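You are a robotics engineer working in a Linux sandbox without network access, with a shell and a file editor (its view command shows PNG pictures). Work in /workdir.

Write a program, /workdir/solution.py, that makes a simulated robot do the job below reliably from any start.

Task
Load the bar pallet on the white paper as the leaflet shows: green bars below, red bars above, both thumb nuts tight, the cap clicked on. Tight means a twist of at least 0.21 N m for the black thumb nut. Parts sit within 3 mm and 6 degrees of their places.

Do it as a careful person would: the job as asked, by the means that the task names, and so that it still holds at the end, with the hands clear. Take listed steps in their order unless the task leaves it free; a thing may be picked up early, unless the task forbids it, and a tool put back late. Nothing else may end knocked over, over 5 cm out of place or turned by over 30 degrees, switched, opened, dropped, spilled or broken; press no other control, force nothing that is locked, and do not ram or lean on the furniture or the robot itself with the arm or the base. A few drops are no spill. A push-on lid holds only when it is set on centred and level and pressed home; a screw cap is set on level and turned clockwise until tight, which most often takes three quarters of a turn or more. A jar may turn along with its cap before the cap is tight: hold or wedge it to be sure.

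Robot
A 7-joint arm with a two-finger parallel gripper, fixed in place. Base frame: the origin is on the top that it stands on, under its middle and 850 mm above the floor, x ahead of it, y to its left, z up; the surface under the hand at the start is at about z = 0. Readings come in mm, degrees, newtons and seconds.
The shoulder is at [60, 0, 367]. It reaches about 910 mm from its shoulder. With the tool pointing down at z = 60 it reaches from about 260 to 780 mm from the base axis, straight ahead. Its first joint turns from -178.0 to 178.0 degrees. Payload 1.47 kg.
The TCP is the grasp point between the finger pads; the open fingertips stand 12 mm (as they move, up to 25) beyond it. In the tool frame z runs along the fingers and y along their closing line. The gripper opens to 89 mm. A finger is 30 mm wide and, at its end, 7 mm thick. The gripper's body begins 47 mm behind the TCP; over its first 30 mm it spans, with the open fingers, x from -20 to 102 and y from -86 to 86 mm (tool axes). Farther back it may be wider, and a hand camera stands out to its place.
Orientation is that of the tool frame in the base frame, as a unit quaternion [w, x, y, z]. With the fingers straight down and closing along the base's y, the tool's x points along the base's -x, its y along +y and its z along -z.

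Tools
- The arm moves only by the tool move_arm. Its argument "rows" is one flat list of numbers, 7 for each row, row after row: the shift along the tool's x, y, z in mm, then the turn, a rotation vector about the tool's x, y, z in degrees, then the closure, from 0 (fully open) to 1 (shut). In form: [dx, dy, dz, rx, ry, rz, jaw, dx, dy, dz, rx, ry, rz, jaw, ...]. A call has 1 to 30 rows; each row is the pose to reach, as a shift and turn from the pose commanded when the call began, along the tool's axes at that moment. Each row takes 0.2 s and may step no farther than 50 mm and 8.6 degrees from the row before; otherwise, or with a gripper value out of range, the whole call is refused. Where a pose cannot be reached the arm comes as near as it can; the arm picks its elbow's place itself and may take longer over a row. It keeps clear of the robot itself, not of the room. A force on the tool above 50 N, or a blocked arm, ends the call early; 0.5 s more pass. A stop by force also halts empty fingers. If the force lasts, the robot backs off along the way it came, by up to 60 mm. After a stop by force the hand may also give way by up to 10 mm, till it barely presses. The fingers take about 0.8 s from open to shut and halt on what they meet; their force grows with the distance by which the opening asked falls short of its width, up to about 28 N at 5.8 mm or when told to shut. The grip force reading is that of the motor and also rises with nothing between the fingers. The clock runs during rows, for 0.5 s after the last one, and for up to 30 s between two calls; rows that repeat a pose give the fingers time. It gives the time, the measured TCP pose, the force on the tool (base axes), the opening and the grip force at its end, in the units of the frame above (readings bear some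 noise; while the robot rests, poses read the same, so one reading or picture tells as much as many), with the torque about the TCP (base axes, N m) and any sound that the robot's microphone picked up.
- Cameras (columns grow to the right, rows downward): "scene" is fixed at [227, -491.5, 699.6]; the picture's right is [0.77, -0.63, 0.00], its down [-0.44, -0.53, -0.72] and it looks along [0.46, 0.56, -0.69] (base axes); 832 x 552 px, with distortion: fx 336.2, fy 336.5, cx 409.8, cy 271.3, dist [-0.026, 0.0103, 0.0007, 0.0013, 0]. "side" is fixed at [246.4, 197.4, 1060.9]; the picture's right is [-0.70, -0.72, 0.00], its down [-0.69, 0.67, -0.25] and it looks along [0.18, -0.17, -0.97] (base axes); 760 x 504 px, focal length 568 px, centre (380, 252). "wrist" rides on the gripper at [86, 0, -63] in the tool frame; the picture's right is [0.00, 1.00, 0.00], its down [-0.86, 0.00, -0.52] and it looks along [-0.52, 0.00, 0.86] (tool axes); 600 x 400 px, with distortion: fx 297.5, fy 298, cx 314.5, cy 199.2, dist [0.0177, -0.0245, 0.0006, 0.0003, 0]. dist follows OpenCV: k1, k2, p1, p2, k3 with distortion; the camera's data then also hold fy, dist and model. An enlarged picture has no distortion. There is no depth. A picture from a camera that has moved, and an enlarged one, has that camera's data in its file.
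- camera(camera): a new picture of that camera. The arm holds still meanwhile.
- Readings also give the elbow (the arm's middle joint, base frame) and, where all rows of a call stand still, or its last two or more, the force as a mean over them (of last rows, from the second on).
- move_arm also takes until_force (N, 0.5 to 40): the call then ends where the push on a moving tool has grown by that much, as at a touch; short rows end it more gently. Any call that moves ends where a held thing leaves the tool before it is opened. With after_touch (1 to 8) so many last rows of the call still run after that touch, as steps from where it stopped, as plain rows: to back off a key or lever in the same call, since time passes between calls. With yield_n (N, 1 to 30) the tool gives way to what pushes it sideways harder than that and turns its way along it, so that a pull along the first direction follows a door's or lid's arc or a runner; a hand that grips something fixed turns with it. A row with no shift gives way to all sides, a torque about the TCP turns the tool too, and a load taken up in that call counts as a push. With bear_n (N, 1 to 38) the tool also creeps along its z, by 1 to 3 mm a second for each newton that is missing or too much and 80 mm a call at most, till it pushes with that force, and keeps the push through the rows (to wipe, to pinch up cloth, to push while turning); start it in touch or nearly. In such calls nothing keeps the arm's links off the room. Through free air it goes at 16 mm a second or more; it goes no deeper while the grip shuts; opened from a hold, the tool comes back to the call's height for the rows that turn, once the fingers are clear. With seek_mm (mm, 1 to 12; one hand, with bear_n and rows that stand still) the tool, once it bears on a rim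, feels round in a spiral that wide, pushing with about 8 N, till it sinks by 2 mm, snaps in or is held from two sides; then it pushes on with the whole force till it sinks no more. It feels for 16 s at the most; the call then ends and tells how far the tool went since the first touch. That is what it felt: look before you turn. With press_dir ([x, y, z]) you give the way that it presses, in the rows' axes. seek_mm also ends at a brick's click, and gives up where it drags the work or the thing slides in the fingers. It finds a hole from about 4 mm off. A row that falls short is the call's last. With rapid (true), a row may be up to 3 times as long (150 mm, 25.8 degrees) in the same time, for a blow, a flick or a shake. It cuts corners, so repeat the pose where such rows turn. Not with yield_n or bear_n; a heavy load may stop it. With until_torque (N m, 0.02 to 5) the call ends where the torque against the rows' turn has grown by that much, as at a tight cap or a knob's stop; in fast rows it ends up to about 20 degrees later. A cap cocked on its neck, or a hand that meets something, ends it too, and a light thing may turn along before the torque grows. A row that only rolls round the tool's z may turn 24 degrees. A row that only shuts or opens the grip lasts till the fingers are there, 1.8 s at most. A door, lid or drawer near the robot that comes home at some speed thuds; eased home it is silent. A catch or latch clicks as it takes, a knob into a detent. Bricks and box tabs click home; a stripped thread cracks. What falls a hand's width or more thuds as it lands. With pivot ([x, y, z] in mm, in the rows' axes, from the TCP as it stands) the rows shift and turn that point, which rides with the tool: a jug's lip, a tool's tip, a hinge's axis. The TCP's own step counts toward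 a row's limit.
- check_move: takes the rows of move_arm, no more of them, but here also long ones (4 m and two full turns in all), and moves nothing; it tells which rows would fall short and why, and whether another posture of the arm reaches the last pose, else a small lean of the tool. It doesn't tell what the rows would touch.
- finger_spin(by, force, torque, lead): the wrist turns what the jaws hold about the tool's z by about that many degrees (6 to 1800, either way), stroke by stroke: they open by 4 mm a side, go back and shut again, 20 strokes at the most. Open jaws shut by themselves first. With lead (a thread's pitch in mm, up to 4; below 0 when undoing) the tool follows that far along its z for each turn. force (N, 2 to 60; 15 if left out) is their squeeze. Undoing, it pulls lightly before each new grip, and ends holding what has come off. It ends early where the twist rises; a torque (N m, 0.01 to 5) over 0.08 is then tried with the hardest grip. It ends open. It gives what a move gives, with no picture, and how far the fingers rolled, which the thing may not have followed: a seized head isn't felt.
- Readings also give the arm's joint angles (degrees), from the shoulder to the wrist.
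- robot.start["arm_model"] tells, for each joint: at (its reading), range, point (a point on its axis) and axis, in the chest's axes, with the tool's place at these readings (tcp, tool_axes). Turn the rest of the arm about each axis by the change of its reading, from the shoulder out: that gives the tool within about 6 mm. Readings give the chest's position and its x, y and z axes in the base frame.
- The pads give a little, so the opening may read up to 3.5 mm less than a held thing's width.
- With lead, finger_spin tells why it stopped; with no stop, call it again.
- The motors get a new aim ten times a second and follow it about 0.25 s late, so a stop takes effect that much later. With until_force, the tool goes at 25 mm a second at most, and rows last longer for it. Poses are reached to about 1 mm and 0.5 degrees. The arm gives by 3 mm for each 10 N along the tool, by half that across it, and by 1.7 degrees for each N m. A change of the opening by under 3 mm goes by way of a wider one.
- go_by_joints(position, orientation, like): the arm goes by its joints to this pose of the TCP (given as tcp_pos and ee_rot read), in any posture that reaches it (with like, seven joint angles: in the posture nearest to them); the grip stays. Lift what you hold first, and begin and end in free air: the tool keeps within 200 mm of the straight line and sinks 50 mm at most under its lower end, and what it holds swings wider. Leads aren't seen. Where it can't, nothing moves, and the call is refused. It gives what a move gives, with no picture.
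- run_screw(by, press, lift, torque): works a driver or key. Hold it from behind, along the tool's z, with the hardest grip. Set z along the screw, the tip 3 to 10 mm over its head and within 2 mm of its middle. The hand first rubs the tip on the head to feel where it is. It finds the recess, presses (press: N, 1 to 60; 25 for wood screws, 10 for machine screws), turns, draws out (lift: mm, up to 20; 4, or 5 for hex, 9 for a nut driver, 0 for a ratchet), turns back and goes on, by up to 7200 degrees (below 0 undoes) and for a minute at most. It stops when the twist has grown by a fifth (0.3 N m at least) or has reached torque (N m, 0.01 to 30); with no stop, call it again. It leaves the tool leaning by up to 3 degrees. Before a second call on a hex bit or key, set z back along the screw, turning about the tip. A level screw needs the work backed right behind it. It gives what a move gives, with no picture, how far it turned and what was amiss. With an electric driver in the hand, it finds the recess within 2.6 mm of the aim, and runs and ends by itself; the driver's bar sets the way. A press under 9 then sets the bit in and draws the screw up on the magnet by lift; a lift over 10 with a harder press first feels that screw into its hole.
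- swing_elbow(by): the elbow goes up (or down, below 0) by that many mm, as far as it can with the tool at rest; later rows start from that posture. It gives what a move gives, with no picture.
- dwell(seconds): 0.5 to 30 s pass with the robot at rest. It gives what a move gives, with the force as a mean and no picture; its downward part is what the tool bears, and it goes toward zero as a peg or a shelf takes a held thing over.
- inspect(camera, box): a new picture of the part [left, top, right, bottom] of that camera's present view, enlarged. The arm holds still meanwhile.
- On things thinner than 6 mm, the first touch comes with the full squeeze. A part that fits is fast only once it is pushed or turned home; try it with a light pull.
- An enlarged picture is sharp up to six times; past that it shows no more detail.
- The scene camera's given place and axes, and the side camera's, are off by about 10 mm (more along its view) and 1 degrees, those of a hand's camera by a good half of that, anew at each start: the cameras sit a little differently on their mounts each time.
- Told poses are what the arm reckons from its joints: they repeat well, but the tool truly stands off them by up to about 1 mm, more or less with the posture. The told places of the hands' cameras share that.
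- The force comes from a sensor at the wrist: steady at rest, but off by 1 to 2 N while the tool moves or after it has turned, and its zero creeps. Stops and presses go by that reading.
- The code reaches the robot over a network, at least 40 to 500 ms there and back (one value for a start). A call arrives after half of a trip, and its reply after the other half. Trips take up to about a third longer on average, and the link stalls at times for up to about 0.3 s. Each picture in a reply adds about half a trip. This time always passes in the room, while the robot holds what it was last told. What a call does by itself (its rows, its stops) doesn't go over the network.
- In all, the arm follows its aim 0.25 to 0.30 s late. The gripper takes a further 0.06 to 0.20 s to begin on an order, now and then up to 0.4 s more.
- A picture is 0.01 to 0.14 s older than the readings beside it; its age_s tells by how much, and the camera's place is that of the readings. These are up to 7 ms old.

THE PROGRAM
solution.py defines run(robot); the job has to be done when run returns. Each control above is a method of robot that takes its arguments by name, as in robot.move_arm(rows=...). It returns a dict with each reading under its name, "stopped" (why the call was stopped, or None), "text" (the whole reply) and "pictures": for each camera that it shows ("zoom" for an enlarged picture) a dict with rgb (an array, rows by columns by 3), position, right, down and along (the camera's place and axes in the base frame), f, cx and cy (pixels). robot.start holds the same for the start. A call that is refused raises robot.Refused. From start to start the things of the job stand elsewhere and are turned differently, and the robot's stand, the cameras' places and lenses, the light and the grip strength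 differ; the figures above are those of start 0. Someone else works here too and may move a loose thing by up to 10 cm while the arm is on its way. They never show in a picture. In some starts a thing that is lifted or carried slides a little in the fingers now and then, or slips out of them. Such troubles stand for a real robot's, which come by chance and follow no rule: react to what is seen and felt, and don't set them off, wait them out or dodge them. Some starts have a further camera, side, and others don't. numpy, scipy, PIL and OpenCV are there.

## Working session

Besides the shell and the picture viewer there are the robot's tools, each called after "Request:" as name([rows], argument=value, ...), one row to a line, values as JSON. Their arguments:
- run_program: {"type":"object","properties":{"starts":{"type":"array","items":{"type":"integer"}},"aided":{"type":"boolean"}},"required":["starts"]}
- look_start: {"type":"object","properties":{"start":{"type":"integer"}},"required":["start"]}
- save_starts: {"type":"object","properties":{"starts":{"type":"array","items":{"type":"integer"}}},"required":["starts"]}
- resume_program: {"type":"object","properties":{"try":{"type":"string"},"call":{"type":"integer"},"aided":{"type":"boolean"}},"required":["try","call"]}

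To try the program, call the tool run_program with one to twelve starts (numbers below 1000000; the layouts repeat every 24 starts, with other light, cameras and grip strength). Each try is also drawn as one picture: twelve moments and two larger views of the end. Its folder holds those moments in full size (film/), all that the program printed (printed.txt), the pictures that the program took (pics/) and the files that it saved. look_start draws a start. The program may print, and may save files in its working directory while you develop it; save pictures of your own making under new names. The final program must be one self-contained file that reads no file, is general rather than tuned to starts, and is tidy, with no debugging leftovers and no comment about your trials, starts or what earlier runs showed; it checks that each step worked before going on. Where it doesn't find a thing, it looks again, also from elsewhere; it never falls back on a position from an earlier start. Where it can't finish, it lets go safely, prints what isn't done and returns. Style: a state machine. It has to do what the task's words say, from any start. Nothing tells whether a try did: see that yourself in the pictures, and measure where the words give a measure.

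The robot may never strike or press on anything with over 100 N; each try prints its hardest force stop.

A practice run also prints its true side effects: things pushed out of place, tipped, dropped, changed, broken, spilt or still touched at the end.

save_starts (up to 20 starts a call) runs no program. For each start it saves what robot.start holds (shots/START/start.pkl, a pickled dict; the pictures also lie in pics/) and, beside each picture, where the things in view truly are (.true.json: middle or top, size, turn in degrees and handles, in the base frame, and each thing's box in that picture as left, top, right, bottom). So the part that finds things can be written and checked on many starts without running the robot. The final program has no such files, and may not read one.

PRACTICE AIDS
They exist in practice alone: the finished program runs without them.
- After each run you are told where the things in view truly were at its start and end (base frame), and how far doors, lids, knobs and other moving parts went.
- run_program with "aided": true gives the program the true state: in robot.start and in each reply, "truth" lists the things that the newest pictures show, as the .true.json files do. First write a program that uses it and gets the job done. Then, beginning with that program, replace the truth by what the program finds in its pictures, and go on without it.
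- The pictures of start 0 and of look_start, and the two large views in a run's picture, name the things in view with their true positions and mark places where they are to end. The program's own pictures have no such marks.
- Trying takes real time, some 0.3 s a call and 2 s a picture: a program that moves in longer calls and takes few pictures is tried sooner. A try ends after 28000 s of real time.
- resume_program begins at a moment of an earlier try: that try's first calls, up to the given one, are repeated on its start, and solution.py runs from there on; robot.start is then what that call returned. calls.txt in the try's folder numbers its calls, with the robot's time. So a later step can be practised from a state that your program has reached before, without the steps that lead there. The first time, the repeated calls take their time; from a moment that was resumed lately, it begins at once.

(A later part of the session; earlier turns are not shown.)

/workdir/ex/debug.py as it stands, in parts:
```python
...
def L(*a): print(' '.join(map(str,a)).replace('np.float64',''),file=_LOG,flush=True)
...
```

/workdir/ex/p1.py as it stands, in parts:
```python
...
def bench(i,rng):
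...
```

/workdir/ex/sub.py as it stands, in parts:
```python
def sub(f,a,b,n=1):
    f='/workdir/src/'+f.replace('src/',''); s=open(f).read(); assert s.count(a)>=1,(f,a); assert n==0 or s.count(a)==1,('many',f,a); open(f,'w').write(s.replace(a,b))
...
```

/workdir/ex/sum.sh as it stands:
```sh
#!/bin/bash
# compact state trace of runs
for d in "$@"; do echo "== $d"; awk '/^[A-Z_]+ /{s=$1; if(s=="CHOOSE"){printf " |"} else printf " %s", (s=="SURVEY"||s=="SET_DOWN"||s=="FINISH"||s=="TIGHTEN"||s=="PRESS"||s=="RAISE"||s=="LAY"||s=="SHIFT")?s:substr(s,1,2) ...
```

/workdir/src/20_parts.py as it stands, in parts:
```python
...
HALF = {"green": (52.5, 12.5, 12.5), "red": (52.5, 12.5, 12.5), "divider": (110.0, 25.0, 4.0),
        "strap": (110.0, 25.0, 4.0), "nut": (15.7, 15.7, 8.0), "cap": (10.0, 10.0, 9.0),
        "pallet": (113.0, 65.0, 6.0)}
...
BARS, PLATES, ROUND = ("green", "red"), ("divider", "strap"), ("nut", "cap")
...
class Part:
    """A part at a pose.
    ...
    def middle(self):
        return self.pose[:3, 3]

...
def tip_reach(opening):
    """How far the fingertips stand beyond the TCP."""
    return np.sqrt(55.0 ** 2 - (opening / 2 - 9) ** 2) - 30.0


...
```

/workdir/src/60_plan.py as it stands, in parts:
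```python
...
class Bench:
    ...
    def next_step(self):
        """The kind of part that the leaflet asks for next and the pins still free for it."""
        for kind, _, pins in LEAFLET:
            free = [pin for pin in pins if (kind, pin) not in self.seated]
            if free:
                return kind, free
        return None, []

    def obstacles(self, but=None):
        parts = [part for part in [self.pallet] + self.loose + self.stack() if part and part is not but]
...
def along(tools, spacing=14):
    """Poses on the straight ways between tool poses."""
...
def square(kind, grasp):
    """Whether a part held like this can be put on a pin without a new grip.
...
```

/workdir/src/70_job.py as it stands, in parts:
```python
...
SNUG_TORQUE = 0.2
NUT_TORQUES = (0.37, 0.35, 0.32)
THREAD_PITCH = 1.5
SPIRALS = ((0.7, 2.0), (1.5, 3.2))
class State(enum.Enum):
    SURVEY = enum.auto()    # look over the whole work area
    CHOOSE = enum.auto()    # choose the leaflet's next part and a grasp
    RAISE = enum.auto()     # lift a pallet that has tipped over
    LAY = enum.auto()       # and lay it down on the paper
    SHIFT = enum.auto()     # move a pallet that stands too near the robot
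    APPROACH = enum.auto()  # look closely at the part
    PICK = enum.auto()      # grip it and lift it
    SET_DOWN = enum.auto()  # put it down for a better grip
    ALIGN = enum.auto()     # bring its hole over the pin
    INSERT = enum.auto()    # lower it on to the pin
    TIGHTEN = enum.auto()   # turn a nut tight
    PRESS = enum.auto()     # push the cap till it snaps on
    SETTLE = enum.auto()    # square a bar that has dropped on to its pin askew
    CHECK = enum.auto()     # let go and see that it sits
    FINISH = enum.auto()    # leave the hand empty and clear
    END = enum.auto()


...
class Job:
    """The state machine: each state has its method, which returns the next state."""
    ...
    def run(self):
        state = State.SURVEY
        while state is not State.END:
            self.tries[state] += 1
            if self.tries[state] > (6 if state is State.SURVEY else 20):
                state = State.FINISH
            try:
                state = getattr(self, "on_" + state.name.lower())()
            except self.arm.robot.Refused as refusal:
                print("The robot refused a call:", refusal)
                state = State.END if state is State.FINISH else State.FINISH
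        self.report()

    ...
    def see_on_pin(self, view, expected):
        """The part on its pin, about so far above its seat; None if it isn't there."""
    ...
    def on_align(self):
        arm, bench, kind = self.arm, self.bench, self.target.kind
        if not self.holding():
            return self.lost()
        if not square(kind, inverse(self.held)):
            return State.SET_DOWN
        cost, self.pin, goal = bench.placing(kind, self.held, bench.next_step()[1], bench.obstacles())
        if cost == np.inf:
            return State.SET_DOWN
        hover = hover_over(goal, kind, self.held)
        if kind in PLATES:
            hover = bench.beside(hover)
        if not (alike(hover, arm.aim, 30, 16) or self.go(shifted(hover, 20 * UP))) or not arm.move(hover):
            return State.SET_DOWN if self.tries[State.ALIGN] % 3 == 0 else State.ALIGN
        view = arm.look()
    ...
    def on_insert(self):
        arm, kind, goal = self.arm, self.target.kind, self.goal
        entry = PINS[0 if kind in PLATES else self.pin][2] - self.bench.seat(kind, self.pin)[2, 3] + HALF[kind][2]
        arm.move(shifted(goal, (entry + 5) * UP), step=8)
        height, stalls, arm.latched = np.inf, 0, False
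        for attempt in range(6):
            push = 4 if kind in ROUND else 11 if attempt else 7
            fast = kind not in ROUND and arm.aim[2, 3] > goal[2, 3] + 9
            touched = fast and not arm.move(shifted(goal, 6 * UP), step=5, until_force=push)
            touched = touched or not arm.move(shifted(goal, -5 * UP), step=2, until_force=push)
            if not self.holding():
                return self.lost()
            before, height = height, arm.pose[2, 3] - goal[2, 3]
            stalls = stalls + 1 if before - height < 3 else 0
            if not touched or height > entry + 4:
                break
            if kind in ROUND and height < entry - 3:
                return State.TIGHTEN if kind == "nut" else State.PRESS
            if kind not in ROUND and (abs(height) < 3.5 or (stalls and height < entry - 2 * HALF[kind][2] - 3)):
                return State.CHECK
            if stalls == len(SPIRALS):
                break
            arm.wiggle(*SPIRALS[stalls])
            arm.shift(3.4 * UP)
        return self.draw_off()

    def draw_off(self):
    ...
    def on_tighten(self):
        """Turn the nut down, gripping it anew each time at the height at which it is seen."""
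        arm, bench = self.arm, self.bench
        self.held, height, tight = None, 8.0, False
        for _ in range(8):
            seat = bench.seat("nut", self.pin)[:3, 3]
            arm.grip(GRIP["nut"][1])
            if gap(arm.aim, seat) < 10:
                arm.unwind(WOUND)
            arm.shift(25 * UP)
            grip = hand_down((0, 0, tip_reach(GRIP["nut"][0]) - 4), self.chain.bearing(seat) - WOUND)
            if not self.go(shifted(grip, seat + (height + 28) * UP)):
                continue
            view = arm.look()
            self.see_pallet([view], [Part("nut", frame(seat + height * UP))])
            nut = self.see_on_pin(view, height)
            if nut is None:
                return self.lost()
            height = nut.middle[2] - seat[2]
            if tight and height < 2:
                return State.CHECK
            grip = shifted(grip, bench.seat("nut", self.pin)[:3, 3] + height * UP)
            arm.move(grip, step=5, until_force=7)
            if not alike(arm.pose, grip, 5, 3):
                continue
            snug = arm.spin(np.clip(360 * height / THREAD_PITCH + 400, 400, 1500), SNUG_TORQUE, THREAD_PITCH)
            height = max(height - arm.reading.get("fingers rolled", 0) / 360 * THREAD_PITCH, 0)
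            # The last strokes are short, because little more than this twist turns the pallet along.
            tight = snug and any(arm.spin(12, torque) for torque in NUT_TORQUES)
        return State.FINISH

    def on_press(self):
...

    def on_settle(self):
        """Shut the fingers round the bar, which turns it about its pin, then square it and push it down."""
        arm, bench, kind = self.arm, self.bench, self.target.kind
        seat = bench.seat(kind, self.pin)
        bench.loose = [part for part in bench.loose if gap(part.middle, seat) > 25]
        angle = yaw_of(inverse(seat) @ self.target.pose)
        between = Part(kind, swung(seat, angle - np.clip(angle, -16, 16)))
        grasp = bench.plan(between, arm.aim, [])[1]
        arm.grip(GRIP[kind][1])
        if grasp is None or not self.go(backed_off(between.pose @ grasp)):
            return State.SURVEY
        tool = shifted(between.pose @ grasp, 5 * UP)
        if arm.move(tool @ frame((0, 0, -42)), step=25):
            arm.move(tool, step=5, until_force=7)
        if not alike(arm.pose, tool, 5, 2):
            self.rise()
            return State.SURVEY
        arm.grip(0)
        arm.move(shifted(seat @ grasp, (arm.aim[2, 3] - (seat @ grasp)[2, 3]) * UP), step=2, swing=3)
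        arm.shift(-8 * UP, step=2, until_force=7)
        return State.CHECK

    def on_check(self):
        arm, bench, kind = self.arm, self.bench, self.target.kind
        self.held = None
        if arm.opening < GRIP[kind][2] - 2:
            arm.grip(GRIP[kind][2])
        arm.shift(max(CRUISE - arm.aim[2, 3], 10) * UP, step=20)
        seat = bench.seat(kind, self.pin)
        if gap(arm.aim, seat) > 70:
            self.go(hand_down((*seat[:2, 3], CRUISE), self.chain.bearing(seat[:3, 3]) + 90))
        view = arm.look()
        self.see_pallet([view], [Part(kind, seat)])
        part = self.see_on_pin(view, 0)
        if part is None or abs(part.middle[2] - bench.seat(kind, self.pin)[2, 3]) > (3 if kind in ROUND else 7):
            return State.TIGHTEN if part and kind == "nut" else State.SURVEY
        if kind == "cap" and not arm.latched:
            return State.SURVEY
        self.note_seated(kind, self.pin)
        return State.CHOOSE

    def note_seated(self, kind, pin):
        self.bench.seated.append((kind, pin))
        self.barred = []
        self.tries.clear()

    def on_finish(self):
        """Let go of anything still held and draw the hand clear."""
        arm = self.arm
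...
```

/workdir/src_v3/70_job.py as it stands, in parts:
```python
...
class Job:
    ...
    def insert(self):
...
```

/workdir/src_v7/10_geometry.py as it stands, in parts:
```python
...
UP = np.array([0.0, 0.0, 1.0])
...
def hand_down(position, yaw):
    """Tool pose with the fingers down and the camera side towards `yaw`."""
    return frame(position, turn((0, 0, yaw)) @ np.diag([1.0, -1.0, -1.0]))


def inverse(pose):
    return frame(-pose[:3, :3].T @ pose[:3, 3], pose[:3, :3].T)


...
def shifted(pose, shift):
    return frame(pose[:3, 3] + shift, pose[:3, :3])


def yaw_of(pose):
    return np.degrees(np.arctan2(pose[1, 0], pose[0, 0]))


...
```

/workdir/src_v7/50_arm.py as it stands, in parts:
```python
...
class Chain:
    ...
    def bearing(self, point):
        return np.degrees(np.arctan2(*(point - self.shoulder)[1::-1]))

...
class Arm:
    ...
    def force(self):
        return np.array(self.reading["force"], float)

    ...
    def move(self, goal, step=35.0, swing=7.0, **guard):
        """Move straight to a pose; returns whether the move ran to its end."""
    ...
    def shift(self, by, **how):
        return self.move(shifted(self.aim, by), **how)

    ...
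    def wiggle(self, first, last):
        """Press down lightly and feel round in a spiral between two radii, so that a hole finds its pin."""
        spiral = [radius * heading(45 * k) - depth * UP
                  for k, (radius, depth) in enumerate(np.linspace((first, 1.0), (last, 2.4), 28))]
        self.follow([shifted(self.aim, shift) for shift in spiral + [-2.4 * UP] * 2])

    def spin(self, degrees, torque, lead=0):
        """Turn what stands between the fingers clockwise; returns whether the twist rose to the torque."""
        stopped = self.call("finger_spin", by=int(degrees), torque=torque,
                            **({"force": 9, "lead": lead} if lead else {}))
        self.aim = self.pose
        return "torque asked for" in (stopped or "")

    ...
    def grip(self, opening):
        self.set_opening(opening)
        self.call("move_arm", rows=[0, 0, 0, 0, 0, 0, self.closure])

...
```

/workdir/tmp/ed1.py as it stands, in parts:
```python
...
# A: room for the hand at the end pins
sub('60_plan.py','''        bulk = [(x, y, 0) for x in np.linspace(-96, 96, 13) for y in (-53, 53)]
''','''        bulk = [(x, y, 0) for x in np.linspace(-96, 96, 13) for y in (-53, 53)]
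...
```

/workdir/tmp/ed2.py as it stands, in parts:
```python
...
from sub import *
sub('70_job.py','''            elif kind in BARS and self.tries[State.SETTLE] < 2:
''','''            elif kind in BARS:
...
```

```bash
cd /workdir; cp -r src src_v8; cat > tmp/ed9.py <<'E'
import sys; sys.path.insert(0,'ex')
from sub import sub
J='70_job.py'
sub(J,'NUT_TORQUES = (0.37, 0.35, 0.32)','NUT_TORQUES = (0.37, 0.36, 0.34, 0.32)')
sub(J,'''    SETTLE = enum.auto()    # square a bar that has dropped on to its pin askew
''','''    TAMP = enum.auto()      # push a cap home that still stands proud
    SETTLE = enum.auto()    # square a bar that lies on its pin askew
''')
sub(J,"(6 if state is State.SURVEY else 20)","(6 if state is State.SURVEY else 24)")
sub(J,'''        if not square(kind, inverse(self.held)):
            return State.SET_DOWN
        cost,''','''        if not square(kind, inverse(self.held)) or self.tries[State.ALIGN] % 8 == 0:
            return State.SET_DOWN
        cost,''')
sub(J,'''        height, stalls, arm.latched = np.inf, 0, False
''','''        height, stalls, unloaded, arm.latched = np.inf, 0, arm.force[2], False
''')
sub(J,'''            arm.wiggle(*SPIRALS[stalls])
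            arm.shift(3.4 * UP)
''','''            arm.wiggle(*SPIRALS[stalls])
            if arm.force[2] > unloaded + 2.5:
                arm.shift(3.4 * UP)
''')
sub(J,'''        self.held, height, tight = None, 8.0, False
        for _ in range(8):
            seat = bench.seat("nut", self.pin)[:3, 3]
''','''        self.held, height, snug, tight = None, 8.0, False, False
        for _ in range(9):
            before, seat = bench.pallet.pose, bench.seat("nut", self.pin)[:3, 3]
''')
sub(J,'''            if tight and height < 2:
                return State.CHECK
''','''            turned_along = snug and yaw_of(inverse(before) @ bench.pallet.pose) < -4
            if height < 2 and (tight or turned_along):
                return State.CHECK
''')
sub(J,'''            # The last strokes are short, because little more than this twist turns the pallet along.
            tight = snug and any(arm.spin(12, torque) for torque in NUT_TORQUES)
        return State.FINISH
''','''            tight = snug and self.last_strokes()
        return State.FINISH

    def last_strokes(self):
        """Pull the nut tight in short strokes; returns whether the twist was reached.

        It takes about as much twist, well over what is asked for, to turn the loaded pallet along. So the strokes end
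        as soon as the twist has risen, for a look at the pallet.
        """
        for torque in NUT_TORQUES:
            if self.arm.spin(8, torque):
                return True
            if self.arm.reading.get("strokes", 1) > 1:
                break
        return False
''')
sub(J,'''    def on_settle(self):
''','''    def on_tamp(self):
        arm, seat = self.arm, self.bench.seat("cap", self.pin)[:3, 3]
        tool = hand_down(seat + (HALF["cap"][2] + tip_reach(0)) * UP, yaw_of(arm.aim))
        arm.grip(0)
        if arm.move(shifted(tool, 14 * UP), step=8, until_force=10):
            arm.move(shifted(tool, -12 * UP), step=2, until_force=30)
        arm.shift(20 * UP, step=10)
        return State.CHECK

    def on_settle(self):
''')
sub(J,'''        part = self.see_on_pin(view, 0)
        if part is None or abs(part.middle[2] - bench.seat(kind, self.pin)[2, 3]) > (3 if kind in ROUND else 7):
            return State.TIGHTEN if part and kind == "nut" else State.SURVEY
        if kind == "cap" and not arm.latched:
            return State.SURVEY
''','''        part = self.see_on_pin(view, 0)
        if part is None:
            return State.SURVEY
        off = inverse(bench.seat(kind, self.pin)) @ part.pose
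        height = abs(off[2, 3])
        if kind in BARS and height < 7 and (height > 2.3 or abs(yaw_of(off)) > 3.5) and self.tries[State.SETTLE] < 2:
            self.target = part
            return State.SETTLE
        if kind == "cap" and (height > 2.3 or not arm.latched) and self.tries[State.TAMP] < 2:
            return State.TAMP
        if kind == "nut" and height > 3:
            return State.TIGHTEN
        if height > (4 if kind == "cap" else 7) or (kind == "cap" and not arm.latched):
            return State.SURVEY
''')
sub('60_plan.py','''            free = [pin for pin in pins if (kind, pin) not in self.seated]
            if free:
''','''            free = [pin for pin in pins if (kind, pin) not in self.seated]
            if free and kind == "nut":
                # If tightening this one turns the pallet a little, the other pin swings away from the base.
                return kind, [min(free, key=lambda pin: self.chain.bearing(self.seat(kind, pin)[:3, 3]))]
            if free:
''')
E
python3 tmp/ed9.py; cat src/10_geometry.py; grep -n "def tip_reach" -A6 src/20_parts.py; grep -n "def seat_on_pallet" -A12 src/20_parts.py; grep -n "^HALF" -A3 src/20_parts.py
```

```text
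# ---------------------------------------------------------------- geometry

UP = np.array([0.0, 0.0, 1.0])


def unit(v):
    return v / np.maximum(np.linalg.norm(v, axis=-1, keepdims=True), 1e-9)


def turn(degrees):
    """Rotation matrix of a rotation vector in degrees."""
    return cv2.Rodrigues(np.radians(np.asarray(degrees, float)))[0]


def turn_of(rotation):
    return Rotation.from_matrix(rotation[:3, :3]).as_rotvec(degrees=True)


def frame(position=(0, 0, 0), rotation=None):
    pose = np.eye(4)
    pose[:3, 3] = position
    if rotation is not None:
        pose[:3, :3] = rotation
    return pose


def flat(x, y, z, yaw):
    """Pose of a thing that lies level."""
    return frame((x, y, z), turn((0, 0, yaw)))


def hand_down(position, yaw):
    """Tool pose with the fingers down and the camera side towards `yaw`."""
    return frame(position, turn((0, 0, yaw)) @ np.diag([1.0, -1.0, -1.0]))


def inverse(pose):
    return frame(-pose[:3, :3].T @ pose[:3, 3], pose[:3, :3].T)


def carry(pose, points):
    return np.asarray(points, float) @ pose[:3, :3].T + pose[:3, 3]


def shifted(pose, shift):
    return frame(pose[:3, 3] + shift, pose[:3, :3])


def yaw_of(pose):
    return np.degrees(np.arctan2(pose[1, 0], pose[0, 0]))


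def tilt_of(pose):
    return np.degrees(np.arccos(np.clip(pose[2, 2], -1, 1)))


def wrap(degrees):
    return (degrees + 180) % 360 - 180


def gap(a, b):
    """Distance seen from above between two points or poses."""
    a, b = (np.asarray(v)[:2, 3] if np.shape(v) == (4, 4) else np.asarray(v)[:2] for v in (a, b))
    return float(np.linalg.norm(a - b))


def alike(a, b, millimetres, degrees):
    change = inverse(a) @ b
    return np.linalg.norm(change[:3, 3]) < millimetres and np.linalg.norm(turn_of(change)) < degrees


def heading(yaw):
    return np.array([np.cos(np.radians(yaw)), np.sin(np.radians(yaw)), 0.0])


def block(low, high, bevel=0.0):
    """Corners of a box with bevelled edges."""
    middle, half = (np.add(low, high) / 2, np.subtract(high, low) / 2)
    signs = np.array(list(itertools.product((-1, 1), repeat=3)))
    if not bevel:
        return middle + signs * half
    return np.vstack([middle + signs * (half - bevel * (1 - axis)) for axis in np.eye(3)])


def drum(x, y, levels, sides=24):
    """Corners of an upright solid of revolution; levels are (radius, height)."""
    angle = np.arange(sides) * 2 * np.pi / sides
    return np.vstack([np.c_[x + r * np.cos(angle), y + r * np.sin(angle), np.full(sides, z)]
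                      for r, z in levels])

130:def tip_reach(opening):
131-    """How far the fingertips stand beyond the TCP."""
132-    return np.sqrt(55.0 ** 2 - (opening / 2 - 9) ** 2) - 30.0
133-
134-
135-def finger_boxes(opening):
136-    """Both fingers with their links as (low, high) corners in the tool frame."""
78:def seat_on_pallet(kind, pin):
79-    """Where a part belongs, in the pallet's frame."""
80-    x, y, _ = PINS[pin]
81-    z = next(level for name, level, _ in LEAFLET if name == kind) + HALF[kind][2]
82-    if kind in BARS:
83-        return flat(x, 0, z, 90 * np.sign(y))
84-    return flat(0, 0, z, 0) if kind in PLATES else flat(x, y, z, 0)
85-
86-
87-def swung(pose, angle):
88-    """A bar's pose turned about its hole."""
89-    return pose @ flat(BAR_HOLE, 0, 0, angle) @ frame((-BAR_HOLE, 0, 0))
90-
8:HALF = {"green": (52.5, 12.5, 12.5), "red": (52.5, 12.5, 12.5), "divider": (110.0, 25.0, 4.0),
9-        "strap": (110.0, 25.0, 4.0), "nut": (15.7, 15.7, 8.0), "cap": (10.0, 10.0, 9.0),
10-        "pallet": (113.0, 65.0, 6.0)}
11-TRAY_HALF = 135.0  # the tray for the bars is square
```

```bash
cd /workdir; cat ex/mkres.py build.sh
```

```text
import sys,pickle,base64
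run,n,state=sys.argv[1:4]; stop=int(sys.argv[4]) if len(sys.argv)>4 else 99
S=pickle.load(open(f'/workdir/runs/{run}/state{n}.pkl','rb')) if n!='-' else None
st=pickle.load(open(f"/workdir/shots/{int(run.split('start')[1])%24}/start.pkl",'rb'))
open('/workdir/tmp/resume.py','w').write(f'''
import base64 as _b64
_S=_pk.loads(_b64.b64decode({base64.b64encode(pickle.dumps(S))!r}))
_MODEL={dict(arm_model=st['arm_model'],**{'chest position':list(st['chest position'])})!r}
def _resume(self):
    b=self.bench
    if _S:
      self.arm.mount[:]=_S['mount']
      for k,v in _S['bench'].items():
        if k=='loose': b.loose=[Part(a,p) for a,p,s in v]
        elif k=='pallet': b.pallet=Part(v[0],v[1])
        else: setattr(b,k,v)
    self.arm.set_opening(self.arm.opening)
    if not _S: self.arm.grip(FULL_OPENING)
    state=State.{state}
    while state is not State.END:
        self.tries[state]+=1
        if self.tries[state]>(6 if state is State.SURVEY else 20) or len(b.seated)>={stop}: state=State.FINISH
        state=getattr(self,'on_'+state.name.lower())()
Job.run=_resume
Arm.fixed_views=lambda s:[View(s.robot.camera(camera='scene')['pictures']['scene'])]
_chain=Chain.__init__
Chain.__init__=lambda s,st:_chain(s,st if 'arm_model' in st else _MODEL)
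''')
#!/bin/bash
cd /workdir; for f in src/*.py; do cat $f; echo; done | cat -s > /dev/null
if [ "$1" = final ]; then cat src/*.py > solution.py; else cat src/*.py ex/debug.py $@ > solution.py; fi
python3 -c "import ast;ast.parse(open('/workdir/solution.py').read())" && wc -l solution.py
```

```bash
cd /workdir; cat > tmp/force.py <<'E'

_sop=Job.see_on_pin
def _sop2(self,view,expected):
    p=_sop(self,view,expected)
    k=self.target.kind
    if p is not None and ((k=='cap' and not self.tries[State.TAMP]) or (k in BARS and self.pin==(4 if k=='green' else 1) and not self.tries[State.SETTLE])):
        L('  forced'); return Part(k,shifted(self.bench.seat(k,self.pin),3*UP))
    return p
Job.see_on_pin=_sop2
E
./build.sh tmp/force.py; sed -i 's/s=="SHIFT")?s/s=="SHIFT"||s=="TAMP"||s=="SETTLE")?s/' ex/sum.sh
```

```text
2268 solution.py
```

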